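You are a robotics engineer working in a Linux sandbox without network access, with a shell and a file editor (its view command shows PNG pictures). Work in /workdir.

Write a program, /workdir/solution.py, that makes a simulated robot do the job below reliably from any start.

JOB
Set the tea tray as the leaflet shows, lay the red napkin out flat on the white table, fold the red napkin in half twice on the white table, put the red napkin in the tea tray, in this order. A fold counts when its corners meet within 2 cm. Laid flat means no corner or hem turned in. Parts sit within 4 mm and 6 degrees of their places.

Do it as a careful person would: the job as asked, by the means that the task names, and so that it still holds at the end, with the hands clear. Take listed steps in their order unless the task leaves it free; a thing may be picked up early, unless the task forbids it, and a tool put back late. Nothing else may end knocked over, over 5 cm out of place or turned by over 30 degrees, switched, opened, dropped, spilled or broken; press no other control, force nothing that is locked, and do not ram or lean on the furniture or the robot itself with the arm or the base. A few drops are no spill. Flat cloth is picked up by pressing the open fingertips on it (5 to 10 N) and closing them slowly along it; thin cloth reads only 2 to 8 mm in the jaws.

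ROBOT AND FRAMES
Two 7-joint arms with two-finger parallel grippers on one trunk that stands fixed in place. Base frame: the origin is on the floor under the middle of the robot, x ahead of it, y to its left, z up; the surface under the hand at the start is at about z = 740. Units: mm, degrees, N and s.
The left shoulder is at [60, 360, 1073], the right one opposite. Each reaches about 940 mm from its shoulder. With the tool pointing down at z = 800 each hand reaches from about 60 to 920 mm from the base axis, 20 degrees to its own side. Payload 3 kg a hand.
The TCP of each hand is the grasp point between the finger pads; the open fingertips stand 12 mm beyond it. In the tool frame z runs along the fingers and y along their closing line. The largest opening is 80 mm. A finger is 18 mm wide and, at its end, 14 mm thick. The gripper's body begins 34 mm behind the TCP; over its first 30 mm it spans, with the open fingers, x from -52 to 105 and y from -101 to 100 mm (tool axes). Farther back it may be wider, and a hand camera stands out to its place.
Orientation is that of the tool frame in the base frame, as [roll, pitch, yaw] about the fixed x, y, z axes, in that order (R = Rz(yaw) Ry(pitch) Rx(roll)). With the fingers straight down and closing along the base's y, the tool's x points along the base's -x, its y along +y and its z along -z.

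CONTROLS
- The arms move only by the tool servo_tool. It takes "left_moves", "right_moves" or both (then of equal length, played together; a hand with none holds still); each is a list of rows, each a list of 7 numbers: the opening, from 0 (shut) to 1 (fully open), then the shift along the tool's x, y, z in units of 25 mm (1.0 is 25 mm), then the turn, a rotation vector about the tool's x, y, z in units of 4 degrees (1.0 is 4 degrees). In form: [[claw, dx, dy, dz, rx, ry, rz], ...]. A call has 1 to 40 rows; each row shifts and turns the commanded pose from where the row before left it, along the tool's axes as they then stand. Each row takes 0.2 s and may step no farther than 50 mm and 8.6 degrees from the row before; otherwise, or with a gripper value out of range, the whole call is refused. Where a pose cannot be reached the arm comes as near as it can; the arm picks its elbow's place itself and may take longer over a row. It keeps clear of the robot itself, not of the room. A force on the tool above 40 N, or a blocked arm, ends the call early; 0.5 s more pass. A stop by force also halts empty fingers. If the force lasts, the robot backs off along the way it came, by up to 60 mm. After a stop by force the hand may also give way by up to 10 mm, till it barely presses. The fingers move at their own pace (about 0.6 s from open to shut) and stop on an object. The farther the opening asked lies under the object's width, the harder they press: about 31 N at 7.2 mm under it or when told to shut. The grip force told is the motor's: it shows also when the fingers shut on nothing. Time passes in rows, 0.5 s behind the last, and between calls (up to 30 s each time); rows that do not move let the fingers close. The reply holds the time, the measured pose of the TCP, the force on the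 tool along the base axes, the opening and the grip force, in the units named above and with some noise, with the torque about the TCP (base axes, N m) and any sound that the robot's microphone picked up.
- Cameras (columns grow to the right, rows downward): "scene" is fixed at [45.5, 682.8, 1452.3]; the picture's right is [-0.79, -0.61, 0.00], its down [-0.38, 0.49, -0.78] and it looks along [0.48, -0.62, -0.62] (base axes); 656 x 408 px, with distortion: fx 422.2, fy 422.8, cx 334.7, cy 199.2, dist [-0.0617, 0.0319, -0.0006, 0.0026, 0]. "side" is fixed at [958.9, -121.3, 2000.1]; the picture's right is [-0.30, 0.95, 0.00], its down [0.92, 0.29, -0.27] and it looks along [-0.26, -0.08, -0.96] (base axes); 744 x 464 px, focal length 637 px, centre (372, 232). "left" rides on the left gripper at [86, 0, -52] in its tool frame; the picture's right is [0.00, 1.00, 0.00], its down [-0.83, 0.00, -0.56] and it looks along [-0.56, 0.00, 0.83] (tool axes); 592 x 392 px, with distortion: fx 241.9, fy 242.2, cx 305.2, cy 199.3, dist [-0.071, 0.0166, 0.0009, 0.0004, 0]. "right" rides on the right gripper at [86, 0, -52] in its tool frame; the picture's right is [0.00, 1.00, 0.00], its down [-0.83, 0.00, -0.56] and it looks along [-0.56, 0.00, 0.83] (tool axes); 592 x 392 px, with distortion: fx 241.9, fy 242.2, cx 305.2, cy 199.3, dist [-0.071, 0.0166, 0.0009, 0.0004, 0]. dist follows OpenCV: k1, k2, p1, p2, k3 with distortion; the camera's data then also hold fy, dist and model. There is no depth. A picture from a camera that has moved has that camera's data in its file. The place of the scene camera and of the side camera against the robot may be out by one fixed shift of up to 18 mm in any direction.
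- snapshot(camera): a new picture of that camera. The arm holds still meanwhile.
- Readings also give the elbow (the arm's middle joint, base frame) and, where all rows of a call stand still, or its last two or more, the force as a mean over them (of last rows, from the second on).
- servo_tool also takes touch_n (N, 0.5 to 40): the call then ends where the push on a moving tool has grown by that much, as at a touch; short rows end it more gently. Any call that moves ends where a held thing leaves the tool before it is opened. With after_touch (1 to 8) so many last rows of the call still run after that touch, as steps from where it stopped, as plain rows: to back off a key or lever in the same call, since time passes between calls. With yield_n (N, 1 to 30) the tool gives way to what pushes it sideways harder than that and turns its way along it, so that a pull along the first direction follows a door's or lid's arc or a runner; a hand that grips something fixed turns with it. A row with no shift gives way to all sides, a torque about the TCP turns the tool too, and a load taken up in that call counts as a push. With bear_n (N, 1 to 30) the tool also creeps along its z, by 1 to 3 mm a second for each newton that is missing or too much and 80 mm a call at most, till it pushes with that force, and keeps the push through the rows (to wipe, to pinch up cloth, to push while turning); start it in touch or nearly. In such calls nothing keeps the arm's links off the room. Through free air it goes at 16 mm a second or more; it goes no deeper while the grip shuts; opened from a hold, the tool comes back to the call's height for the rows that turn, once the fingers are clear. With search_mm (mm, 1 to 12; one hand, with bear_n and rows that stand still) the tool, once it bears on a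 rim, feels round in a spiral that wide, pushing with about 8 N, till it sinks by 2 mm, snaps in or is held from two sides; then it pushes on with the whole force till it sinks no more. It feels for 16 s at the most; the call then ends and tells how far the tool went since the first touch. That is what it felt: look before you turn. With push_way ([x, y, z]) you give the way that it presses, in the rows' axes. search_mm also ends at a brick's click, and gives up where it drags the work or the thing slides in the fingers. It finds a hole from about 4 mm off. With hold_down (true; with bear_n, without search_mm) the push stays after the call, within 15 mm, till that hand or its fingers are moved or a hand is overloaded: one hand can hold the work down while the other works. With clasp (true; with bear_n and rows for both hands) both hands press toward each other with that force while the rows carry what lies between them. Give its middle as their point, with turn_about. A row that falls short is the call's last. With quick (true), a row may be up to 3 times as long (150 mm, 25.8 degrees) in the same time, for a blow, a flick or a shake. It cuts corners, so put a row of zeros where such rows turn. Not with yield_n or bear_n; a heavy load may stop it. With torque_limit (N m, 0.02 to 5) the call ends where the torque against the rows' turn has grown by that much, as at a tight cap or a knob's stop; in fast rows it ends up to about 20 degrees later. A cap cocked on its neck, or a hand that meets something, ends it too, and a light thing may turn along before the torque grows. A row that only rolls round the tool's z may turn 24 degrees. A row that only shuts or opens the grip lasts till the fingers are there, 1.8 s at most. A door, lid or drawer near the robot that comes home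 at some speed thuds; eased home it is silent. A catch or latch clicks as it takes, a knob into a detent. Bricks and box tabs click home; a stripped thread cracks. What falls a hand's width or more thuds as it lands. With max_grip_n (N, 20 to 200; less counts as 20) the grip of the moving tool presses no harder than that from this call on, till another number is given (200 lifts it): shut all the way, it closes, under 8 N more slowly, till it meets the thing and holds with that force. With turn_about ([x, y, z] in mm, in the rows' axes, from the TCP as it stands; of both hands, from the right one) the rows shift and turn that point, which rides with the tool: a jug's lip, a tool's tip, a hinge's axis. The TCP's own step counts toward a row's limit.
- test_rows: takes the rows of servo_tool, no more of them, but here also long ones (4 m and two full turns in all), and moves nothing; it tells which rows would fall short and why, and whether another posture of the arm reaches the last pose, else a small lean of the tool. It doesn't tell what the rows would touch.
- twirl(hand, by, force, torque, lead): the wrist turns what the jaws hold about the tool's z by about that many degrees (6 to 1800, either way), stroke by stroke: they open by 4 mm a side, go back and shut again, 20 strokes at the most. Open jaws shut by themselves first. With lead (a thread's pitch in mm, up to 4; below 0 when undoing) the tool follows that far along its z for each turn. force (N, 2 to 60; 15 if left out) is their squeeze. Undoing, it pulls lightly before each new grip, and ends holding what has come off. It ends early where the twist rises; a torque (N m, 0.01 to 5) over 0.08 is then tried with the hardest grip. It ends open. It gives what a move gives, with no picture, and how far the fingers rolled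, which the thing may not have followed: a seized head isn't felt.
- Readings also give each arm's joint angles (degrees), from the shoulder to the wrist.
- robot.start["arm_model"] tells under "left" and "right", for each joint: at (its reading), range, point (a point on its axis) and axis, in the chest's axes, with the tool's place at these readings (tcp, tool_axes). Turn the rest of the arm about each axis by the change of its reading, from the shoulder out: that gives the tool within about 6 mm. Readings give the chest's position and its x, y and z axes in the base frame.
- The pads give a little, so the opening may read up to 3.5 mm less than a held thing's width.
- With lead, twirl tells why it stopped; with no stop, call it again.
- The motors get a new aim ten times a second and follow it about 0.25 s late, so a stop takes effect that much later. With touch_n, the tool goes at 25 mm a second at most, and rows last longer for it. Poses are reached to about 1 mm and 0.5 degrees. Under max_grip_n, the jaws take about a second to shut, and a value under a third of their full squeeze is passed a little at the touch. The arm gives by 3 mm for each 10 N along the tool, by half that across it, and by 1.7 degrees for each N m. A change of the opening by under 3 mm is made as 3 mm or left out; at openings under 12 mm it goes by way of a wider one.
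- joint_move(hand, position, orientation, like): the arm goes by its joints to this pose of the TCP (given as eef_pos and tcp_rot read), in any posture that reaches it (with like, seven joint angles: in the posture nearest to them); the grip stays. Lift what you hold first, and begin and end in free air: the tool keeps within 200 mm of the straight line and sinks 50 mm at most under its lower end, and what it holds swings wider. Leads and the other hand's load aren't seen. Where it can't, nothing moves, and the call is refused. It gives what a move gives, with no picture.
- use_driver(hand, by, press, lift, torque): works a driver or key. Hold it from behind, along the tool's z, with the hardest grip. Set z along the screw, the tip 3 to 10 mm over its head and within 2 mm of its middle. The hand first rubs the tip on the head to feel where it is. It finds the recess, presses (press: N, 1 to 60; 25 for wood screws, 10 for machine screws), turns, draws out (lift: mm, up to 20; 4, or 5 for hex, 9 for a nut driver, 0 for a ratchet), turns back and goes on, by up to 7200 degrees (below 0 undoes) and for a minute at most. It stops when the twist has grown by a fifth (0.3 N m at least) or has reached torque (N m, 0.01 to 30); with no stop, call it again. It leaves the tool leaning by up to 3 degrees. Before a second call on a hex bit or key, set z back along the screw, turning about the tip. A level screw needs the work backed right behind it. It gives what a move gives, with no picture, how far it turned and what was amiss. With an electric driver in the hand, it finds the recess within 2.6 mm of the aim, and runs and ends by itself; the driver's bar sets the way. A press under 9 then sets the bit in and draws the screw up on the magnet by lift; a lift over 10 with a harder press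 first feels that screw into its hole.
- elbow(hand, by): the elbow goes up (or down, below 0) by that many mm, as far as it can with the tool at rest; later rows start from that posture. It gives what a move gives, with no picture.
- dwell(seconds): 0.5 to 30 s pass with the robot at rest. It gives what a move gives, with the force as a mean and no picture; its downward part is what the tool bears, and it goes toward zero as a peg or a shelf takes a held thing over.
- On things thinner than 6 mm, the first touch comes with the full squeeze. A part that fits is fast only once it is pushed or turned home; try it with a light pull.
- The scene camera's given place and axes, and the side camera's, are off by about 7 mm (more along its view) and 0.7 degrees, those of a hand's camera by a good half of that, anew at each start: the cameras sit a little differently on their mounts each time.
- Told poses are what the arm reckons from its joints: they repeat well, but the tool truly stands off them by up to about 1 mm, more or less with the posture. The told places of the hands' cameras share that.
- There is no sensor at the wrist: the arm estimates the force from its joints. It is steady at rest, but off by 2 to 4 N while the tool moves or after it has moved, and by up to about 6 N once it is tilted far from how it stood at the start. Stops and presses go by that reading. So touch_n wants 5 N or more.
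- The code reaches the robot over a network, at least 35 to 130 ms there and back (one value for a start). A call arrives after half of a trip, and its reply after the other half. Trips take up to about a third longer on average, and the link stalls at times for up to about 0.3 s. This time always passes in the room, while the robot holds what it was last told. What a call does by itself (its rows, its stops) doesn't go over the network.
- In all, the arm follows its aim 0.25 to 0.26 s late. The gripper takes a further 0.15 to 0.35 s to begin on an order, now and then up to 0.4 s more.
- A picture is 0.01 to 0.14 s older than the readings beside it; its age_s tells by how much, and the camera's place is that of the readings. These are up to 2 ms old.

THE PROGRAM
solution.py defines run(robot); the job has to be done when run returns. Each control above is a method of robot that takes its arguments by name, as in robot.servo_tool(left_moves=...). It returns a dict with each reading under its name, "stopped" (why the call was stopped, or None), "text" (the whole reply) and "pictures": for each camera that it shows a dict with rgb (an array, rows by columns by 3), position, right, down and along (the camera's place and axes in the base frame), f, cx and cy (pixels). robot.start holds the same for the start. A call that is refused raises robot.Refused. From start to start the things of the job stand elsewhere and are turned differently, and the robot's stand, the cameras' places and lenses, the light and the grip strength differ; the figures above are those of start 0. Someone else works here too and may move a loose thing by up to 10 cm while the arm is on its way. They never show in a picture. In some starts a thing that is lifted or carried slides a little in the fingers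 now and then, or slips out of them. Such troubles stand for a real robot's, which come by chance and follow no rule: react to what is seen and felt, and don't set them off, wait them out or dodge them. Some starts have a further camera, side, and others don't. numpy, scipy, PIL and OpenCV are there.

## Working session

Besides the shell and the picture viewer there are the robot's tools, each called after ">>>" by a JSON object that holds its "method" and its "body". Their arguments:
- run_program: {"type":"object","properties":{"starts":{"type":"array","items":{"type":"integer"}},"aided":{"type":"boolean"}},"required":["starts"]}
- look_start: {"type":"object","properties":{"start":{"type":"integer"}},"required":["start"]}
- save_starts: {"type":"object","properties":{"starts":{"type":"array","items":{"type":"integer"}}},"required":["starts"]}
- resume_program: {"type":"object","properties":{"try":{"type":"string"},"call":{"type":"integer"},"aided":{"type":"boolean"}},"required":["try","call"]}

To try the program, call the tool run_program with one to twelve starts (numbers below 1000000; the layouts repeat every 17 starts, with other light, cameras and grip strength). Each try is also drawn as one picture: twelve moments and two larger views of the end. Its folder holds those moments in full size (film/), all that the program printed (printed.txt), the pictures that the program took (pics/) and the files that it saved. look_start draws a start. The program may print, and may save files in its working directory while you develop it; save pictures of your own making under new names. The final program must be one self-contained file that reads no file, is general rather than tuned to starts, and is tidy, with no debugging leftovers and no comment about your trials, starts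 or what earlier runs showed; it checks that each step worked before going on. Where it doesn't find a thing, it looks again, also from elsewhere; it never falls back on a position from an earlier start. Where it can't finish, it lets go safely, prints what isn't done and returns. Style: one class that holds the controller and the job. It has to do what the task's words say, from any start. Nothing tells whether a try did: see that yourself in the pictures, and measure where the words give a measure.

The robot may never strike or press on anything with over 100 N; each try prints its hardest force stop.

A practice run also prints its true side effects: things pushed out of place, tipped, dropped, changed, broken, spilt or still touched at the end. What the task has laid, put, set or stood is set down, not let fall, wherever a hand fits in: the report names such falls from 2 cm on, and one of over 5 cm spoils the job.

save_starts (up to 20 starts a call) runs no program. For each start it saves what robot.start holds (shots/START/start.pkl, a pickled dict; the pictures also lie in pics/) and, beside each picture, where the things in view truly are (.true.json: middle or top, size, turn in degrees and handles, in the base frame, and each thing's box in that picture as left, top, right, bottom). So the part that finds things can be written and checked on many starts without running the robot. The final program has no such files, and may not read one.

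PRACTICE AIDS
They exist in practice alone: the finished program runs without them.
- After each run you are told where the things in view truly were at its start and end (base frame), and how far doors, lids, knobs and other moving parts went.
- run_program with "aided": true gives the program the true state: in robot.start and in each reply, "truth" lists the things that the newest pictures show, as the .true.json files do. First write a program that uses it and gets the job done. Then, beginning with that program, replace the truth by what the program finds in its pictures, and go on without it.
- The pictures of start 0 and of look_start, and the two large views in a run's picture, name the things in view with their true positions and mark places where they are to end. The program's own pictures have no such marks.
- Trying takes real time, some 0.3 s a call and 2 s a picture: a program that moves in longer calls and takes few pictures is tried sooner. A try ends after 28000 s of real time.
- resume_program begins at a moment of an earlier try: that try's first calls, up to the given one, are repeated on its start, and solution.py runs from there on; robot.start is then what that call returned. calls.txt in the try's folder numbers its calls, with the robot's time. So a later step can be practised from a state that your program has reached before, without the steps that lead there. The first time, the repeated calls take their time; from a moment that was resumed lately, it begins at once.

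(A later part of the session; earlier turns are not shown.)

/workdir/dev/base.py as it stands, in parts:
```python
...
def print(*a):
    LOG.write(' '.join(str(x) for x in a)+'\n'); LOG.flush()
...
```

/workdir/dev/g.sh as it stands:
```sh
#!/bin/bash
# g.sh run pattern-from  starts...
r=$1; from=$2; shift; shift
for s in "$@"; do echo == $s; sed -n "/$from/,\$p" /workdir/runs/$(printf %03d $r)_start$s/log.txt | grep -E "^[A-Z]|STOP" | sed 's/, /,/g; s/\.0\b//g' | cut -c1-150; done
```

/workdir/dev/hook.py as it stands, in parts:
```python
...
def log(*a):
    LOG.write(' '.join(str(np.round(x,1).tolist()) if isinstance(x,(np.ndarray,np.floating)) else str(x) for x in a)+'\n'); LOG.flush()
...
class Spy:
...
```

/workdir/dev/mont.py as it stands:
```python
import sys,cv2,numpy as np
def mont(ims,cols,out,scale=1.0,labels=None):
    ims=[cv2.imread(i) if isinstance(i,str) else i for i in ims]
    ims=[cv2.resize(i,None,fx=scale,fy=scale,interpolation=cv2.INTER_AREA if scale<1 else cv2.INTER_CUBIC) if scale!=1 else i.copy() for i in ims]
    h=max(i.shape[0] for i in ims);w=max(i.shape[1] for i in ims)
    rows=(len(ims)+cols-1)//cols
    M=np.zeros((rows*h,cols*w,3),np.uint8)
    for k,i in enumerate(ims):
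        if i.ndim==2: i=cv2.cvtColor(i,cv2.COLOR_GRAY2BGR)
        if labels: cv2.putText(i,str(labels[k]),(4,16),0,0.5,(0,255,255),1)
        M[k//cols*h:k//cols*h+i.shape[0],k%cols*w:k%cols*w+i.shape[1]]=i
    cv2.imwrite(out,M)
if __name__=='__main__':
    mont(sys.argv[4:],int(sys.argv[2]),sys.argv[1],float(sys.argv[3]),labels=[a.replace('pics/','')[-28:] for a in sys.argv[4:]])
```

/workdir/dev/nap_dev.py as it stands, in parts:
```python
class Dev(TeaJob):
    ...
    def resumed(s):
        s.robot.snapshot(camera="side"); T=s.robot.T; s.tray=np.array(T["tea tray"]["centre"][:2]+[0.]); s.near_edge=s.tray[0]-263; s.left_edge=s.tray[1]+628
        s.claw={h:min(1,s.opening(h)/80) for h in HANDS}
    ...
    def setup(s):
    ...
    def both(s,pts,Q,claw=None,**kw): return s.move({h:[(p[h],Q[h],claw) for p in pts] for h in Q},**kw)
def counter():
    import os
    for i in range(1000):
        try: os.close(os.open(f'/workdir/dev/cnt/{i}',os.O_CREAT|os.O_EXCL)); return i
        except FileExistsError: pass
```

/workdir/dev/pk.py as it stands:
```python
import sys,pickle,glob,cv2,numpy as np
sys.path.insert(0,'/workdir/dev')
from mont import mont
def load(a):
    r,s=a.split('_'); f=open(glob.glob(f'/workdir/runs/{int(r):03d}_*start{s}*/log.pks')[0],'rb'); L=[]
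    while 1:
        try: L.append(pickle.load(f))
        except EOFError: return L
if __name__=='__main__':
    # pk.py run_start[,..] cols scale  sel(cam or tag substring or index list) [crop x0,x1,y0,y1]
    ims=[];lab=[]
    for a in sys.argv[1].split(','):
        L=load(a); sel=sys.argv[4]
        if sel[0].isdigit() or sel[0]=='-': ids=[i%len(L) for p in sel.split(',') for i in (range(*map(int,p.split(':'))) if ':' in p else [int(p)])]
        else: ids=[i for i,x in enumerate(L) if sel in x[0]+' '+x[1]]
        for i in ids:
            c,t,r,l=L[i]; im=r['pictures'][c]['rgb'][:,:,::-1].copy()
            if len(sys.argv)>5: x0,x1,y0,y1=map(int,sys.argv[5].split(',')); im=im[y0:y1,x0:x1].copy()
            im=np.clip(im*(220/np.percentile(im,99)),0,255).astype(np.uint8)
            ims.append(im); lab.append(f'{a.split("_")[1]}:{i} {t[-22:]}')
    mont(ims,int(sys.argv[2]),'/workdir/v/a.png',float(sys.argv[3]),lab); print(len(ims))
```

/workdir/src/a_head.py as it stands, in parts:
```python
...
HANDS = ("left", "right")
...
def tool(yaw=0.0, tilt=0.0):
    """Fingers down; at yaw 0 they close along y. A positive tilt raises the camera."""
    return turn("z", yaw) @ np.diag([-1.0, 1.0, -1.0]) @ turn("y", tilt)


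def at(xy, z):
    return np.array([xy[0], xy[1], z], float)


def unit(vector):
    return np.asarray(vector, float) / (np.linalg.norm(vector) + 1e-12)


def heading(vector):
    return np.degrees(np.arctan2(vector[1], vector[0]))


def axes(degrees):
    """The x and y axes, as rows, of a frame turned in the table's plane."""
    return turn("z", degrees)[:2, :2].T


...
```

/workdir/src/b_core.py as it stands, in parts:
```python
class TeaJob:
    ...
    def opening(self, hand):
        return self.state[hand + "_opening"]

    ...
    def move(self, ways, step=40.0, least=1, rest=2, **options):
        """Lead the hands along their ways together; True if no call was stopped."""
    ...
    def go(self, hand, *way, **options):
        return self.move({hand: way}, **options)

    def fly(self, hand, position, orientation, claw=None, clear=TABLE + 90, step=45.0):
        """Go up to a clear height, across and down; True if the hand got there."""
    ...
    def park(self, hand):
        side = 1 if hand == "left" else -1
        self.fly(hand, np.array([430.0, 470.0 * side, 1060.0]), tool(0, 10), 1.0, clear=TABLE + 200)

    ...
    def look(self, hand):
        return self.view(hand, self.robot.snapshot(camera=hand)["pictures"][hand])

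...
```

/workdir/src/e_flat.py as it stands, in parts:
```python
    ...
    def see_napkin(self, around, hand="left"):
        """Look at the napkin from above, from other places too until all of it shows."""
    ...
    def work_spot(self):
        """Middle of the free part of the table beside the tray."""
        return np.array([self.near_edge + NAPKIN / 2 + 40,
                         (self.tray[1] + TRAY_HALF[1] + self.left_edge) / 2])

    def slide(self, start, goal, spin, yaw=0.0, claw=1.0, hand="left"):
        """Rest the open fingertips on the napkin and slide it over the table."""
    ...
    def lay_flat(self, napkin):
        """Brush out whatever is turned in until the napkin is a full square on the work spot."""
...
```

>>> {"method": "resume_program", "body": {"try": "011_start12", "call": 70, "aided": true}}

```text
start 12: the program ran to its end; ended at 168 s after 14 calls; force stops 0; side effects: none; picture: runs/015_start12/film.png
truly, at the start (base frame, mm): tea glass middle [501.0, -24.0, 784.0], turned 87.0 degrees; tea infuser middle [470.0, -502.0, 776.0], turned -30.0 degrees; sugar pot middle [420.0, -335.0, 768.0], turned 45.0 degrees; sugar pot lid middle [414.0, -101.0, 756.0], turned 109.0 degrees; milk jug middle [423.0, -228.0, 774.0], turned 96.0 degrees; red napkin middle [651.0, 157.0, 744.0], its own corners [[678.0, 115.0, 741.0], [816.0, 285.0, 741.0], [609.0, 139.0, 741.0], [481.0, 39.0, 741.0]], 70% lying open; white table top [675.0, -167.0, 740.0], turned 90.0 degrees; tea tray top [625.0, -212.0, 747.0], turned -90.0 degrees; tea tray middle [625.0, -260.0, 750.0], turned -90.0 degrees; leaflet middle [874.0, -157.0, 873.0], turned -90.0 degrees
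truly, at the end (base frame, mm): tea glass middle [711.0, -389.0, 791.0], turned 87.0 degrees; tea infuser middle [470.0, -502.0, 776.0], turned -30.0 degrees; sugar pot middle [420.0, -335.0, 768.0], turned 45.0 degrees; sugar pot lid middle [539.0, -388.0, 763.0], turned 106.0 degrees; milk jug middle [423.0, -228.0, 774.0], turned 96.0 degrees; red napkin middle [508.0, 152.0, 752.0], its own corners [[563.0, 83.0, 743.0], [558.0, 81.0, 766.0], [648.0, 182.0, 741.0], [487.0, 92.0, 742.0]], 28% lying open; white table top [675.0, -167.0, 740.0], turned 90.0 degrees; tea tray top [625.0, -212.0, 747.0], turned -90.0 degrees; tea tray middle [625.0, -260.0, 750.0], turned -90.0 degrees
truly, parts that move: pizza box lid flap turns from 90 (shut) to 0 (open) degrees: 0 at the start, 0 to 0 on the way, 0 at the end
```

>>> {"method": "resume_program", "body": {"try": "011_start12", "call": 70, "aided": true}}

```text
start 12: the program ran to its end; ended at 173 s after 14 calls; force stops 0; side effects: none; picture: runs/016_start12/film.png
truly, at the start (base frame, mm): tea glass middle [501.0, -24.0, 784.0], turned 87.0 degrees; tea infuser middle [470.0, -502.0, 776.0], turned -30.0 degrees; sugar pot middle [420.0, -335.0, 768.0], turned 45.0 degrees; sugar pot lid middle [414.0, -101.0, 756.0], turned 109.0 degrees; milk jug middle [423.0, -228.0, 774.0], turned 96.0 degrees; red napkin middle [651.0, 157.0, 744.0], its own corners [[678.0, 115.0, 741.0], [816.0, 285.0, 741.0], [609.0, 139.0, 741.0], [481.0, 39.0, 741.0]], 70% lying open; white table top [675.0, -167.0, 740.0], turned 90.0 degrees; tea tray top [625.0, -212.0, 747.0], turned -90.0 degrees; tea tray middle [625.0, -260.0, 750.0], turned -90.0 degrees; leaflet middle [874.0,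 -157.0, 873.0], turned -90.0 degrees
truly, at the end (base frame, mm): tea glass middle [711.0, -389.0, 791.0], turned 87.0 degrees; tea infuser middle [470.0, -502.0, 776.0], turned -30.0 degrees; sugar pot middle [420.0, -335.0, 768.0], turned 45.0 degrees; sugar pot lid middle [539.0, -388.0, 763.0], turned 106.0 degrees; milk jug middle [423.0, -228.0, 774.0], turned 96.0 degrees; red napkin middle [484.0, 132.0, 746.0], its own corners [[496.0, 31.0, 741.0], [545.0, 57.0, 741.0], [565.0, 72.0, 741.0], [564.0, 64.0, 741.0]], 27% lying open; white table top [675.0, -167.0, 740.0], turned 90.0 degrees; tea tray top [625.0, -212.0, 747.0], turned -90.0 degrees; tea tray middle [625.0, -260.0, 750.0], turned -90.0 degrees
truly, parts that move: pizza box lid flap turns from 90 (shut) to 0 (open) degrees: 0 at the start, 0 to 0 on the way, 0 at the end
```

```bash
cd /workdir; ls runs | tail -8; for r in 12 13 14 15 16; do dev/g.sh $r VAR 12; done
```

```text
010_start6
010_start8
011_start12
012_start12
013_start12
014_start12
015_start12
016_start12
== 12
VAR 0 (10,20,56,10,0)
NAP turned [[-220,327,2],[89,339,2],[98,344,1],[-215,331,1]] open 0.5 top 754 
NAP up [[-49,369,13],[-11,333,36],[-24,346,8],[-41,363,9]] open 0.1 top 918 
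HOLD [8.2,8.5,2,3.1,2.4,3.1]
NAP c[-137.  406.] yaw 3 size [157. 154.] gap 17 area 0.23 [[-121,366,1],[-75,331,1],[-57,353,1],[-91,373,1]] open 0.25 top 779 
NAP fold2 [[-121,366,1],[-75,331,1],[-57,353,1],[-91,373,1]] open 0.25 top 779 
ERR2 [[-35,10.2],[11,-24.8],[29,-2.8],[-5,17.2]] 65.3
== 12
VAR 1 (35,20,56,10,0)
NAP turned [[-220,327,2],[89,339,2],[98,344,1],[-215,331,1]] open 0.5 top 754 
NAP up [[-42,353,20],[-6,344,34],[-24,355,13],[-32,355,13]] open 0.1 top 916 
HOLD [3.7,3.1,2.4,3.1,2.7,3.1]
NAP c[-137.  410.] yaw 3 size [158. 153.] gap 13 area 0.23 [[-85,358,1],[-70,339,1],[-56,349,1],[-63,376,1]] open 0.25 top 783 
NAP fold2 [[-85,358,1],[-70,339,1],[-56,349,1],[-63,376,1]] open 0.25 top 783 
ERR2 [[-16.5,2.5],[-1.5,-16.5],[12.5,-6.5],[5.5,20.5]] 37.7
== 12
VAR 2 (22,20,72,12,6)
NAP turned [[-220,327,2],[89,339,2],[98,344,1],[-215,331,1]] open 0.5 top 754 
NAP up [[-38,333,33],[-4,352,36],[-12,387,11],[-36,332,48]] open 0.08 top 928 
HOLD [3.7,4.8,3.7,2.7,3.7,3.4]
NAP c[-136.  408.] yaw 0 size [177. 171.] gap 26 area 0.26 [[-86,324,1],[-72,334,1],[-45,367,1],[-88,333,2]] open 0.29 top 766 
NAP fold2 [[-86,324,1],[-72,334,1],[-45,367,1],[-88,333,2]] open 0.29 top 766 
ERR2 [[-13.2,-15.5],[0.8,-5.5],[27.8,27.5],[-15.2,-6.5]] 59.4
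== 12
VAR 3 (75,None,64,10,0)
NAP turned [[-220,327,2],[89,339,2],[98,344,1],[-215,331,1]] open 0.5 top 754 
NAP up [[23,377,24],[17,410,24],[48,405,1],[-107,361,2]] open 0.16 top 925 
HOLD [10.9,10.2,10.2]
NAP c[-102.  420.] yaw -38 size [170. 186.] gap 38 area 0.25 [[-62,343,3],[-67,341,26],[23,442,1],[-138,352,2]] open 0.28 top 789 
NAP fold2 [[-62,343,3],[-67,341,26],[23,442,1],[-138,352,2]] open 0.28 top 789 
ERR2 [[-1,-26.5],[-6,-28.5],[84,72.5],[-77,-17.5]] 184.4
== 12
VAR 4 (105,None,64,10,0)
NAP turned [[-220,327,2],[89,339,2],[98,344,1],[-215,331,1]] open 0.5 top 754 
NAP up [[-73,313,50],[-1,327,45],[-17,337,19],[-27,327,19]] open 0.1 top 932 
HOLD [5.4,2.7,2.7]
NAP c[-139.  382.] yaw -5 size [165. 181.] gap 32 area 0.26 [[-129,291,1],[-80,317,1],[-60,332,1],[-61,324,1]] open 0.27 top 765 
NAP fold2 [[-129,291,1],[-80,317,1],[-60,332,1],[-61,324,1]] open 0.27 top 765 
ERR2 [[-46.5,-25],[2.5,1],[22.5,16],[21.5,8]] 80.3
```

```bash
cd /workdir; python3 dev/pk.py 12_12,13_12,14_12,15_12,16_12 3 1.3 see_napkin 130,480,20,260
```

```text
5
```

View /workdir/v/a.png

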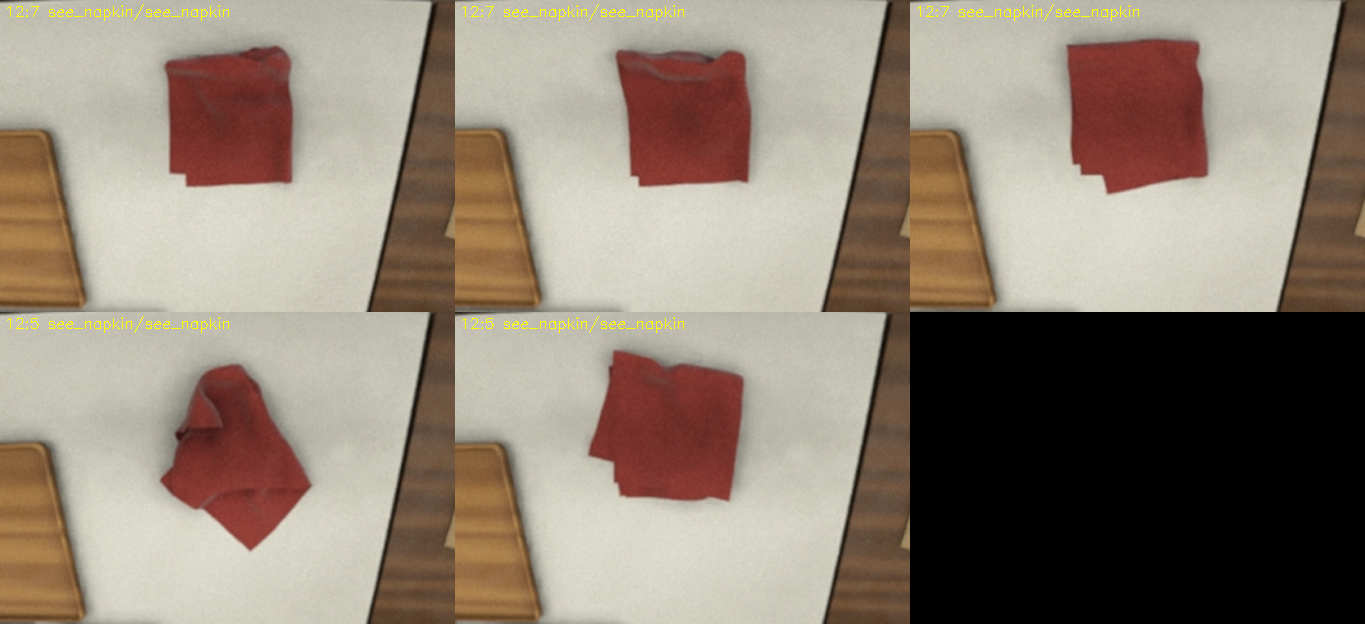

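View /workdir/runs/013_start12/film.png

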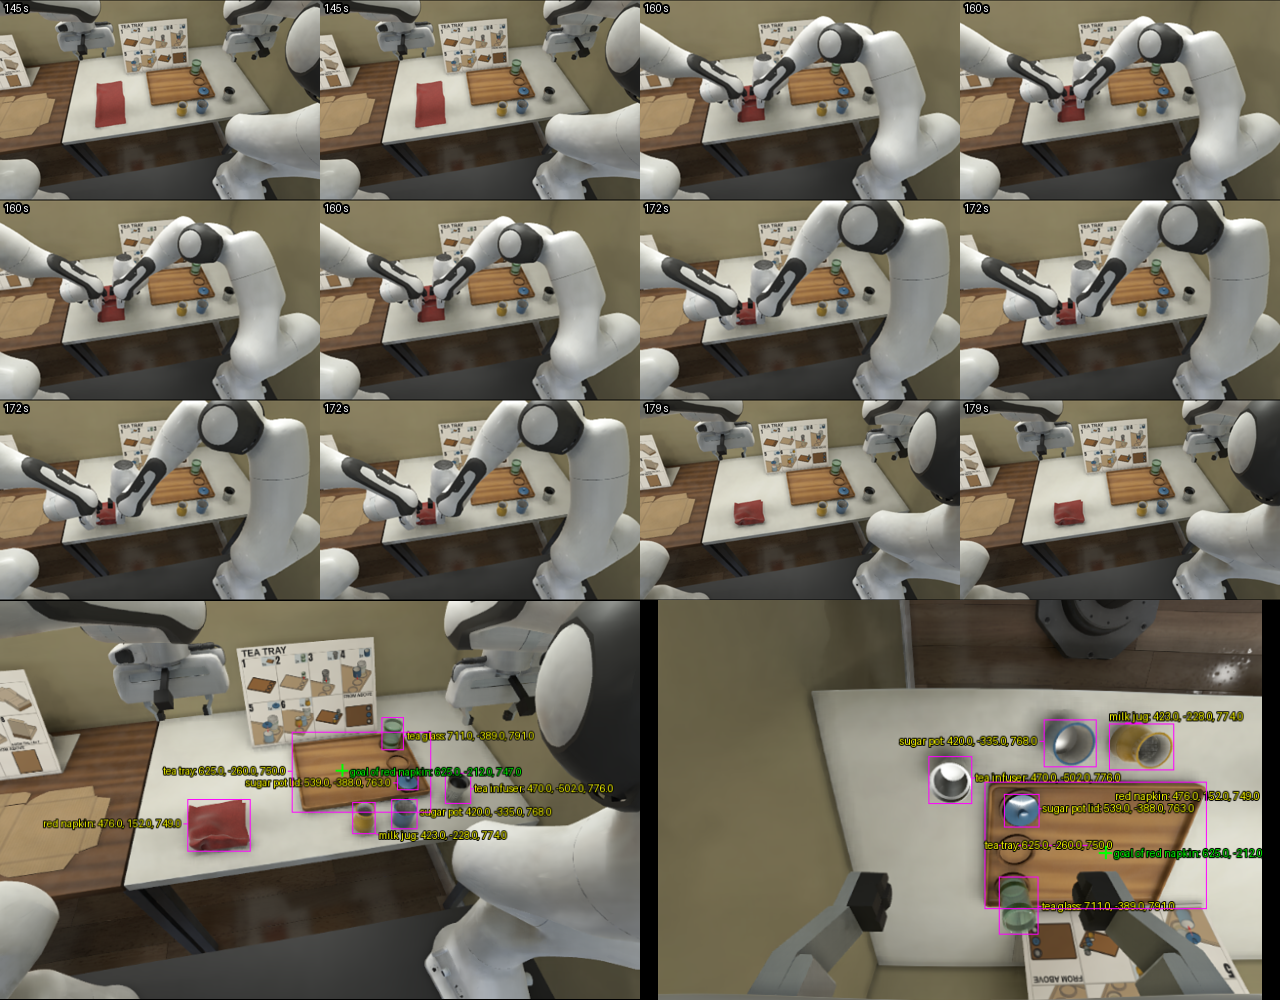

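```bash
cd /workdir; python3 dev/pk.py 12_12,13_12,14_12 4 0.85 2,3,5,6 90,520,0,392; grep -n snap runs/013_start12/log.txt
```

```text
12
1:  #1 snap side 0 resumed/_run_module_as_main
3:  #2 snap side 1 now/_run_module_as_main
15:  #8 snap left 2 midfold
16:  #9 snap right 3 midfold
17:  #10 snap side 4 now/midfold
21:  #12 snap left 5 midfold
22:  #13 snap right 6 midfold
28:  #17 snap left 7 see_napkin/see_napkin
```

View /workdir/v/a.png

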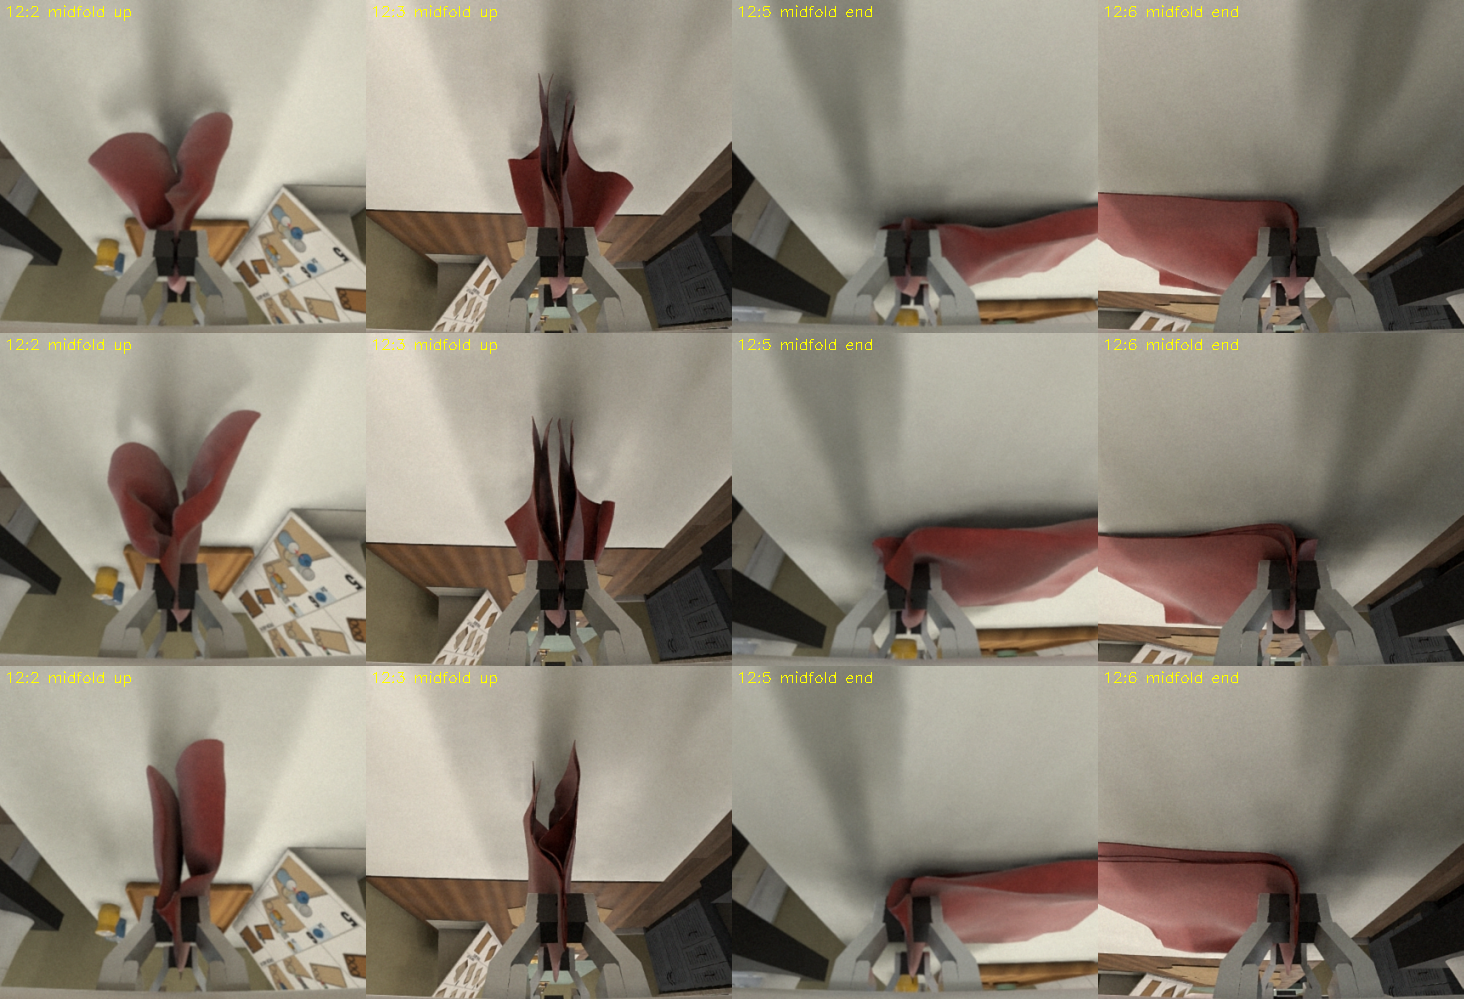

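```bash
cd /workdir; cat > dev/e12.py <<'EOF'
class X(Dev):
    def cor(s,tag):
        s.robot.snapshot(camera="side"); n=s.robot.T['red napkin']; C=np.array(n['own_corners'])
        L=np.c_[(C[:,:2]-s.m)@np.array([s.u,s.v]).T,C[:,2]-740]
        log('C',tag,' '.join('(%d,%d,%d)'%tuple(np.round(c)) for c in L),'top',n['top_z'],'max %.0f'%np.linalg.norm(C[:,None]-C,axis=2).max(),[s.opening(h) for h in HANDS]); return L
    def midfold(s,g,Q,w,N,rows,apart=0,top=165):
        u,v=s.u,s.v; sg={'left':1,'right':-1}
        s.both([{h:at(g[h],900) for h in g}],Q,w/80); s.both([{h:at(g[h],785) for h in g}],Q); s.both([{h:at(g[h],760) for h in g}],Q,rest=0)
        s.move({h:[(None,None,None),(None,None,0)] for h in g},least=[8,rows],rest=3,bear_n=N)
        s.cor('pinch'); s.robot.tag=' pinch'; [s.look(h) for h in g]
        P=lambda d,z:{h:at(g[h]+u*d+v*sg[h]*apart/2,753+z) for h in g}
        s.both([P(0,60),P(40,top)],Q,step=20); s.robot.tag=' up'; [s.look(h) for h in g]; s.cor('up')
        s.both([P(20,140),P(-30,100),P(-110,25),P(-135,8)],Q,step=15); s.robot.tag=' end'; [s.look(h) for h in g]; s.robot.tag=''; s.cor('end')
        s.move({h:[(None,None,.4),(None,None,None),(P(-135,70)[h],None,None)] for h in g},least=[1,2,4],rest=0)
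def run(robot):
    s=X(Spy(robot)); s.resumed(); k=counter()
    V=[(25,20,56,20,6),(25,20,56,5,6),(25,20,80,10,6),(25,20,56,10,20),(25,20,72,20,1)][k]; log('VAR',k,V)
    loop,side,w,N,rows=V; C=np.array(s.robot.T['red napkin']['own_corners'])[:,:2]
    a,b=(C[0]+C[3])/2,(C[1]+C[2])/2; u=s.u=unit(b-a); v=s.v=np.array([-u[1],u[0]]); yaw=heading(u); m=s.m=(a+b)/2; s.cor('start')
    s.midfold({'left':m+v*(153-loop),'right':m+v*side},{'left':tool(yaw-90,-15),'right':tool(yaw+90,-15)},w,N,rows,4); s.park('right')
    n=s.see_napkin(s.work_spot()); s.cor('fold2')
EOF
rm -f dev/cnt/*; cat src/a_head.py src/b_core.py src/e_flat.py dev/hook.py dev/nap_dev.py dev/e12.py > solution.py
```

```text
(no output)
```

>>> {"method": "resume_program", "body": {"try": "011_start12", "call": 70, "aided": true}}

```text
start 12: the program ran to its end; ended at 179 s after 22 calls; force stops 0; side effects: none; picture: runs/017_start12/film.png
truly, at the start (base frame, mm): tea glass middle [501.0, -24.0, 784.0], turned 87.0 degrees; tea infuser middle [470.0, -502.0, 776.0], turned -30.0 degrees; sugar pot middle [420.0, -335.0, 768.0], turned 45.0 degrees; sugar pot lid middle [414.0, -101.0, 756.0], turned 109.0 degrees; milk jug middle [423.0, -228.0, 774.0], turned 96.0 degrees; red napkin middle [651.0, 157.0, 744.0], its own corners [[678.0, 115.0, 741.0], [816.0, 285.0, 741.0], [609.0, 139.0, 741.0], [481.0, 39.0, 741.0]], 70% lying open; white table top [675.0, -167.0, 740.0], turned 90.0 degrees; tea tray top [625.0, -212.0, 747.0], turned -90.0 degrees; tea tray middle [625.0, -260.0, 750.0], turned -90.0 degrees; leaflet middle [874.0, -157.0, 873.0], turned -90.0 degrees
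truly, at the end (base frame, mm): tea glass middle [711.0, -389.0, 791.0], turned 87.0 degrees; tea infuser middle [470.0, -502.0, 776.0], turned -30.0 degrees; sugar pot middle [420.0, -335.0, 768.0], turned 45.0 degrees; sugar pot lid middle [539.0, -388.0, 763.0], turned 106.0 degrees; milk jug middle [423.0, -228.0, 774.0], turned 96.0 degrees; red napkin middle [496.0, 177.0, 749.0], its own corners [[567.0, 70.0, 741.0], [572.0, 102.0, 742.0], [601.0, 169.0, 741.0], [505.0, 200.0, 741.0]], 29% lying open; white table top [675.0, -167.0, 740.0], turned 90.0 degrees; tea tray top [625.0, -212.0, 747.0], turned -90.0 degrees; tea tray middle [625.0, -260.0, 750.0], turned -90.0 degrees
truly, parts that move: pizza box lid flap turns from 90 (shut) to 0 (open) degrees: 0 at the start, 0 to 0 on the way, 0 at the end; pizza box lid turns from 90 (shut) to 0 (open) degrees: 0 at the start, 0 to 0 on the way, 0 at the end; pizza box left lid wing turns from 90 (shut) to 0 (open) degrees: 0 at the start, 0 to 0 on the way, 0 at the end; pizza box right lid wing turns from 90 (shut) to 0 (open) degrees: 0 at the start, 0 to 0 on the way, 0 at the end
```

>>> {"method": "resume_program", "body": {"try": "011_start12", "call": 70, "aided": true}}

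```text
start 12: the program ran to its end; ended at 182 s after 22 calls; force stops 0; side effects: none; picture: runs/018_start12/film.png
truly, at the start (base frame, mm): tea glass middle [501.0, -24.0, 784.0], turned 87.0 degrees; tea infuser middle [470.0, -502.0, 776.0], turned -30.0 degrees; sugar pot middle [420.0, -335.0, 768.0], turned 45.0 degrees; sugar pot lid middle [414.0, -101.0, 756.0], turned 109.0 degrees; milk jug middle [423.0, -228.0, 774.0], turned 96.0 degrees; red napkin middle [651.0, 157.0, 744.0], its own corners [[678.0, 115.0, 741.0], [816.0, 285.0, 741.0], [609.0, 139.0, 741.0], [481.0, 39.0, 741.0]], 70% lying open; white table top [675.0, -167.0, 740.0], turned 90.0 degrees; tea tray top [625.0, -212.0, 747.0], turned -90.0 degrees; tea tray middle [625.0, -260.0, 750.0], turned -90.0 degrees; leaflet middle [874.0, -157.0, 873.0], turned -90.0 degrees
truly, at the end (base frame, mm): tea glass middle [711.0, -389.0, 791.0], turned 87.0 degrees; tea infuser middle [470.0, -502.0, 776.0], turned -30.0 degrees; sugar pot middle [420.0, -335.0, 768.0], turned 45.0 degrees; sugar pot lid middle [539.0, -388.0, 763.0], turned 106.0 degrees; milk jug middle [423.0, -228.0, 774.0], turned 96.0 degrees; red napkin middle [483.0, 159.0, 749.0], its own corners [[556.0, 88.0, 741.0], [558.0, 90.0, 742.0], [593.0, 143.0, 741.0], [511.0, 134.0, 740.0]], 25% lying open; white table top [675.0, -167.0, 740.0], turned 90.0 degrees; tea tray top [625.0, -212.0, 747.0], turned -90.0 degrees; tea tray middle [625.0, -260.0, 750.0], turned -90.0 degrees
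truly, parts that move: pizza box lid flap turns from 90 (shut) to 0 (open) degrees: 0 at the start, 0 to 0 on the way, 0 at the end; pizza box lid turns from 90 (shut) to 0 (open) degrees: 0 at the start, 0 to 0 on the way, 0 at the end; pizza box right lid wing turns from 90 (shut) to 0 (open) degrees: 0 at the start, 0 to 0 on the way, 0 at the end; pizza box left lid wing turns from 90 (shut) to 0 (open) degrees: 0 at the start, 0 to 0 on the way, 0 at the end
```

>>> {"method": "resume_program", "body": {"try": "011_start12", "call": 70, "aided": true}}

```text
start 12: the program ran to its end; ended at 181 s after 22 calls; force stops 0; side effects: none; picture: runs/019_start12/film.png
truly, at the start (base frame, mm): tea glass middle [501.0, -24.0, 784.0], turned 87.0 degrees; tea infuser middle [470.0, -502.0, 776.0], turned -30.0 degrees; sugar pot middle [420.0, -335.0, 768.0], turned 45.0 degrees; sugar pot lid middle [414.0, -101.0, 756.0], turned 109.0 degrees; milk jug middle [423.0, -228.0, 774.0], turned 96.0 degrees; red napkin middle [651.0, 157.0, 744.0], its own corners [[678.0, 115.0, 741.0], [816.0, 285.0, 741.0], [609.0, 139.0, 741.0], [481.0, 39.0, 741.0]], 70% lying open; white table top [675.0, -167.0, 740.0], turned 90.0 degrees; tea tray top [625.0, -212.0, 747.0], turned -90.0 degrees; tea tray middle [625.0, -260.0, 750.0], turned -90.0 degrees; leaflet middle [874.0, -157.0, 873.0], turned -90.0 degrees
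truly, at the end (base frame, mm): tea glass middle [711.0, -389.0, 791.0], turned 87.0 degrees; tea infuser middle [470.0, -502.0, 776.0], turned -30.0 degrees; sugar pot middle [420.0, -335.0, 768.0], turned 45.0 degrees; sugar pot lid middle [539.0, -388.0, 763.0], turned 106.0 degrees; milk jug middle [423.0, -228.0, 774.0], turned 96.0 degrees; red napkin middle [471.0, 146.0, 744.0], its own corners [[536.0, 73.0, 741.0], [554.0, 75.0, 744.0], [569.0, 83.0, 741.0], [540.0, 84.0, 741.0]], 27% lying open; white table top [675.0, -167.0, 740.0], turned 90.0 degrees; tea tray top [625.0, -212.0, 747.0], turned -90.0 degrees; tea tray middle [625.0, -260.0, 750.0], turned -90.0 degrees
truly, parts that move: pizza box lid flap turns from 90 (shut) to 0 (open) degrees: 0 at the start, 0 to 0 on the way, 0 at the end; pizza box lid turns from 90 (shut) to 0 (open) degrees: 0 at the start, 0 to 0 on the way, 0 at the end; pizza box right lid wing turns from 90 (shut) to 0 (open) degrees: 0 at the start, 0 to 0 on the way, 0 at the end; pizza box left lid wing turns from 90 (shut) to 0 (open) degrees: 0 at the start, 0 to 0 on the way, 0 at the end
```

>>> {"method": "resume_program", "body": {"try": "011_start12", "call": 70, "aided": true}}

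```text
start 12: the program ran to its end; ended at 182 s after 22 calls; force stops 0; side effects: none; picture: runs/020_start12/film.png
truly, at the start (base frame, mm): tea glass middle [501.0, -24.0, 784.0], turned 87.0 degrees; tea infuser middle [470.0, -502.0, 776.0], turned -30.0 degrees; sugar pot middle [420.0, -335.0, 768.0], turned 45.0 degrees; sugar pot lid middle [414.0, -101.0, 756.0], turned 109.0 degrees; milk jug middle [423.0, -228.0, 774.0], turned 96.0 degrees; red napkin middle [651.0, 157.0, 744.0], its own corners [[678.0, 115.0, 741.0], [816.0, 285.0, 741.0], [609.0, 139.0, 741.0], [481.0, 39.0, 741.0]], 70% lying open; white table top [675.0, -167.0, 740.0], turned 90.0 degrees; tea tray top [625.0, -212.0, 747.0], turned -90.0 degrees; tea tray middle [625.0, -260.0, 750.0], turned -90.0 degrees; leaflet middle [874.0, -157.0, 873.0], turned -90.0 degrees
truly, at the end (base frame, mm): tea glass middle [711.0, -389.0, 791.0], turned 87.0 degrees; tea infuser middle [470.0, -502.0, 776.0], turned -30.0 degrees; sugar pot middle [420.0, -335.0, 768.0], turned 45.0 degrees; sugar pot lid middle [539.0, -388.0, 763.0], turned 106.0 degrees; milk jug middle [423.0, -228.0, 774.0], turned 96.0 degrees; red napkin middle [477.0, 145.0, 750.0], its own corners [[530.0, 69.0, 741.0], [563.0, 85.0, 749.0], [572.0, 96.0, 741.0], [559.0, 107.0, 744.0]], 26% lying open; white table top [675.0, -167.0, 740.0], turned 90.0 degrees; tea tray top [625.0, -212.0, 747.0], turned -90.0 degrees; tea tray middle [625.0, -260.0, 750.0], turned -90.0 degrees
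truly, parts that move: pizza box lid flap turns from 90 (shut) to 0 (open) degrees: 0 at the start, 0 to 0 on the way, 0 at the end; pizza box lid turns from 90 (shut) to 0 (open) degrees: 0 at the start, 0 to 0 on the way, 0 at the end; pizza box right lid wing turns from 90 (shut) to 0 (open) degrees: 0 at the start, 0 to 0 on the way, 0 at the end; pizza box left lid wing turns from 90 (shut) to 0 (open) degrees: 0 at the start, 0 to 0 on the way, 0 at the end
```

>>> {"method": "resume_program", "body": {"try": "011_start12", "call": 70, "aided": true}}

```text
start 12: the program ran to its end; ended at 180 s after 22 calls; force stops 0; side effects: none; picture: runs/021_start12/film.png
truly, at the start (base frame, mm): tea glass middle [501.0, -24.0, 784.0], turned 87.0 degrees; tea infuser middle [470.0, -502.0, 776.0], turned -30.0 degrees; sugar pot middle [420.0, -335.0, 768.0], turned 45.0 degrees; sugar pot lid middle [414.0, -101.0, 756.0], turned 109.0 degrees; milk jug middle [423.0, -228.0, 774.0], turned 96.0 degrees; red napkin middle [651.0, 157.0, 744.0], its own corners [[678.0, 115.0, 741.0], [816.0, 285.0, 741.0], [609.0, 139.0, 741.0], [481.0, 39.0, 741.0]], 70% lying open; white table top [675.0, -167.0, 740.0], turned 90.0 degrees; tea tray top [625.0, -212.0, 747.0], turned -90.0 degrees; tea tray middle [625.0, -260.0, 750.0], turned -90.0 degrees; leaflet middle [874.0, -157.0, 873.0], turned -90.0 degrees
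truly, at the end (base frame, mm): tea glass middle [711.0, -389.0, 791.0], turned 87.0 degrees; tea infuser middle [470.0, -502.0, 776.0], turned -30.0 degrees; sugar pot middle [420.0, -335.0, 768.0], turned 45.0 degrees; sugar pot lid middle [539.0, -388.0, 763.0], turned 106.0 degrees; milk jug middle [423.0, -228.0, 774.0], turned 96.0 degrees; red napkin middle [472.0, 144.0, 745.0], its own corners [[528.0, 55.0, 741.0], [553.0, 74.0, 741.0], [564.0, 90.0, 741.0], [540.0, 68.0, 741.0]], 27% lying open; white table top [675.0, -167.0, 740.0], turned 90.0 degrees; tea tray top [625.0, -212.0, 747.0], turned -90.0 degrees; tea tray middle [625.0, -260.0, 750.0], turned -90.0 degrees
truly, parts that move: pizza box lid flap turns from 90 (shut) to 0 (open) degrees: 0 at the start, 0 to 0 on the way, 0 at the end; pizza box lid turns from 90 (shut) to 0 (open) degrees: 0 at the start, 0 to 0 on the way, 0 at the end; pizza box right lid wing turns from 90 (shut) to 0 (open) degrees: 0 at the start, 0 to 0 on the way, 0 at the end; pizza box left lid wing turns from 90 (shut) to 0 (open) degrees: 0 at the start, 0 to 0 on the way, 0 at the end
```

```bash
cd /workdir; for r in 17 18 19 20 21; do dev/g.sh $r VAR 12 | grep -v "NAP\|=="; done; python3 dev/pk.py 17_12,18_12,19_12,20_12,21_12 5 0.7 3,4,6,7,-2 90,520,0,392
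```

```text
VAR 0 (25,20,56,20,6)
C start (-158,-2,2) (151,-2,2) (160,2,1) (-153,2,1) top 754 max 318 [79.9,79.9]
C pinch (-133,0,2) (127,3,2) (137,7,1) (-127,3,1) top 767 max 271 [4.1,2.7]
C up (36,0,11) (49,48,17) (84,100,1) (-33,127,2) top 911 max 145 [2,2.4]
C end (0,-4,1) (4,30,2) (34,92,1) (-53,126,1) top 784 max 141 [2.4,3.4]
C fold2 (4,-5,1) (10,26,2) (42,92,1) (-53,127,1) top 785 max 144 [79.9,79.6]
VAR 1 (25,20,56,5,6)
C start (-158,-2,2) (151,-2,2) (160,2,1) (-153,2,1) top 754 max 318 [79.9,79.9]
C pinch (-138,1,2) (128,-2,2) (143,5,1) (-134,1,1) top 770 max 281 [8.8,11.2]
C up (23,9,23) (58,14,31) (76,65,1) (5,58,1) top 919 max 80 [2,11.2]
C end (-4,14,1) (-4,17,3) (32,69,1) (-47,61,0) top 778 max 79 [2.7,11.2]
C fold2 (-6,13,1) (-4,15,2) (33,66,1) (-50,61,0) top 783 max 82 [79.9,79.9]
VAR 2 (25,20,80,10,6)
C start (-158,-2,2) (151,-2,2) (160,2,1) (-153,2,1) top 754 max 318 [79.9,79.9]
C pinch (-120,0,2) (120,-3,2) (133,4,1) (-111,2,1) top 774 max 253 [2.7,4.4]
C up (32,-3,36) (63,-3,41) (42,8,23) (44,6,37) top 930 max 31 [2.4,3.1]
C end (-26,-1,1) (-10,5,4) (5,12,1) (-22,11,1) top 783 max 34 [2.4,3.1]
C fold2 (-27,-1,1) (-9,0,4) (6,8,1) (-23,10,1) top 767 max 34 [79.6,79.9]
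VAR 3 (25,20,56,10,20)
C start (-158,-2,2) (151,-2,2) (160,2,1) (-153,2,1) top 754 max 318 [79.9,79.9]
C pinch (-136,7,2) (126,9,2) (142,14,1) (-133,7,1) top 765 max 278 [2,8.2]
C up (20,3,25) (51,27,30) (39,38,16) (18,13,12) top 916 max 41 [2,3.4]
C end (-37,-4,1) (-9,11,14) (2,24,5) (-7,33,10) top 766 max 49 [2,4.1]
C fold2 (-33,-5,1) (0,10,9) (10,20,1) (-3,32,4) top 778 max 50 [79.9,79.6]
VAR 4 (25,20,72,20,1)
C start (-158,-2,2) (151,-2,2) (160,2,1) (-153,2,1) top 754 max 318 [79.9,79.9]
C pinch (-126,3,2) (122,1,2) (135,9,1) (-118,3,1) top 772 max 262 [3.1,6.8]
C up (16,-3,30) (54,18,30) (37,42,9) (38,6,23) top 923 max 54 [3.1,3.1]
C end (-35,-18,1) (-12,2,1) (0,18,1) (-22,-5,1) top 780 max 50 [3.4,3.1]
C fold2 (-36,-19,1) (-10,-1,1) (2,15,1) (-23,-6,1) top 765 max 50 [79.9,79.9]
25
```

```bash
cd /workdir; grep -h ERR1 runs/011_start12/log.txt; cat > dev/e13.py <<'EOF'
class X(Dev):
    def cor(s,tag):
        s.robot.snapshot(camera="side" if s.side else "scene"); n=s.robot.T['red napkin']; C=np.array(n['own_corners'])[s.order]
        M=C[:,:2].mean(0); L=np.c_[C[:,:2]-M,C[:,2]-740]
        if s.stage==1:
            e=[C[a,:2]-C[b,:2] for a,b in((3,0),(2,1))]
            log('C',tag,'top-bottom',*[np.round(x).astype(int) for x in e],'top',n['top_z'],[s.opening(h) for h in HANDS])
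        else: log('C',tag,' '.join('(%d,%d,%d)'%tuple(np.round(c)) for c in L),'top',n['top_z'],'max %.0f'%np.linalg.norm(C[:,None]-C,axis=2).max(),[s.opening(h) for h in HANDS])
        return C[:,:2]
    def midfold(s,g,Q,u,w,N,hang):
        s.both([{h:at(g[h],900) for h in g}],Q,w/80); s.both([{h:at(g[h],785) for h in g}],Q); s.both([{h:at(g[h],760) for h in g}],Q,rest=0)
        s.move({h:[(None,None,None),(None,None,0)] for h in g},least=[7,6],rest=3,bear_n=N); o=[s.opening(h) for h in g]
        P=lambda d,z:{h:at(g[h]+u*d,753+z) for h in g}
        s.both([P(0,5),P(0,5),P(0,35)],Q,least=[1,2,4],rest=0); o+=[s.opening(h) for h in g]
        s.both([P(0,60),P(35,hang+25)],Q,step=20); s.robot.tag=' up'; [s.look(h) for h in g]; o+=[s.opening(h) for h in g]; log('OPEN',o)
        if s.stage==2: s.cor('up')
        s.both([P(20,hang),P(-25,hang*.72),P(-hang*.8,25),P(-hang,8)],Q,step=15); s.robot.tag=' end'; [s.look(h) for h in g]; s.robot.tag=''
        s.move({h:[(None,None,.4),(None,None,None),(P(-hang,75)[h],None,None)] for h in g},least=[1,2,4],rest=0)
    def carry(s,n,w):
        u=-axes(n['yaw'])[1]; end=n['centre']+u*n['size'][1]/2; g=end+u*(5-w/2); Q=tool(n['yaw'])
        s.park('left'); s.fly('right',at(g,790),Q,w/80,clear=900); s.go('right',(at(g,764),None,None),rest=0)
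        s.go('right',(None,None,None),(None,None,0),least=[7,6],rest=3,bear_n=8); o=[s.opening('right')]; s.robot.tag=' cpinch'; s.look('right')
        t=s.tray[:2]+[0,48+15-77+w/2]; rim=s.tray[1]+185
        s.go('right',(at(g,759),None,None),(None,None,None),(at(g+u*15,790),None,None),(at([t[0],t[1]+40],790),tool(),None),(at(t,768),None,None),step=12); o+=[s.opening('right')]
        s.robot.tag=' cend'; s.look('right'); s.robot.tag=''; log('CARRY',w,o)
        s.go('right',(None,None,.45),(None,None,None),(at(t,850),None,None),least=[1,2,4],rest=0)
        s.see_napkin(s.tray[:2]+[0,60],'right'); s.cor('tray'); s.park('right')
def run(robot):
    s=X(Spy(robot)); s.side='side' in robot.start['pictures']; s.setup(); k=counter(); s.park('right')
    n=s.lay_flat(s.see_napkin(s.work_spot()))
    w1,wc=[40,80][k%2],[50,70][k//2%2]; log('VAR',s.L,w1,wc,'call',s.robot.n)
    C=np.array(s.robot.T['red napkin']['own_corners'])[:,:2]; s.order=[int(np.argmax(C@d)) for d in((-1,-1),(-1,1),(1,1),(1,-1))]; C=C[s.order]; s.stage=1
    u=unit(C[2]-C[1]+C[3]-C[0]); v=np.array([-u[1],u[0]]); yaw=heading(u)
    s.midfold({'left':(C[1]+C[2])/2-v*20,'right':(C[0]+C[3])/2+v*20},{'left':tool(yaw-90),'right':tool(yaw+90)},u,w1,7,155-w1/2+5)
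    s.park('right'); n=s.see_napkin(s.work_spot()); s.cor('fold1')
    s.slide(n['centre'],s.work_spot()+[-10,-50],-90-n['yaw'],yaw=0,claw=.8); n=s.see_napkin(s.work_spot()); C=s.cor('turned'); s.stage=2; log('CALL',s.robot.n)
    a,b=(C[0]+C[3])/2,(C[1]+C[2])/2; u=unit(b-a); v=np.array([-u[1],u[0]]); yaw=heading(u); m=(a+b)/2+u*8
    s.midfold({'left':m+v*(150-25),'right':m+v*20},{'left':tool(yaw-90,-15),'right':tool(yaw+90,-15)},u,80,10,125); s.park('right')
    n=s.see_napkin(s.work_spot()); s.cor('fold2'); log('CALL',s.robot.n)
    s.slide(n['centre'],s.tray[:2]+[-40,185+110],90-n['yaw'],yaw=-45,claw=.8); n=s.see_napkin(s.work_spot()-[0,80]); s.cor('turned2')
    s.carry(n,wc)
EOF
rm -f dev/cnt/*; cat src/a_head.py src/b_core.py src/e_flat.py dev/hook.py dev/nap_dev.py dev/e13.py > solution.py; sed -i 's/s.side=.side. in robot.start..pictures..;/s.side="side" in robot.start["pictures"];/' solution.py; python3 -c "import ast;ast.parse(open('solution.py').read())"; python3 - <<'EOF'
import pickle,glob
for i in range(17):
    d=pickle.load(open(f'/workdir/shots/{i}/start.pkl','rb')); print(i,list(d['pictures']),end='; ')
EOF
```

```text
ERR1 [-5.0, 6.0] [-5.0, 9.0]
0 ['scene', 'right', 'left', 'side']; 1 ['scene', 'right', 'left', 'side']; 2 ['scene', 'right', 'left', 'side']; 3 ['scene', 'right', 'left', 'side']; 4 ['scene', 'right', 'left', 'side']; 5 ['scene', 'right', 'left', 'side']; 6 ['scene', 'right', 'left', 'side']; 7 ['scene', 'right', 'left', 'side']; 8 ['scene', 'right', 'left', 'side']; 9 ['scene', 'right', 'left', 'side']; 10 ['scene', 'right', 'left', 'side']; 11 ['scene', 'right', 'left', 'side']; 12 ['scene', 'right', 'left', 'side']; 13 ['scene', 'right', 'left', 'side']; 14 ['scene', 'right', 'left', 'side']; 15 ['scene', 'right', 'left', 'side']; 16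 ['scene', 'right', 'left', 'side']; 
```

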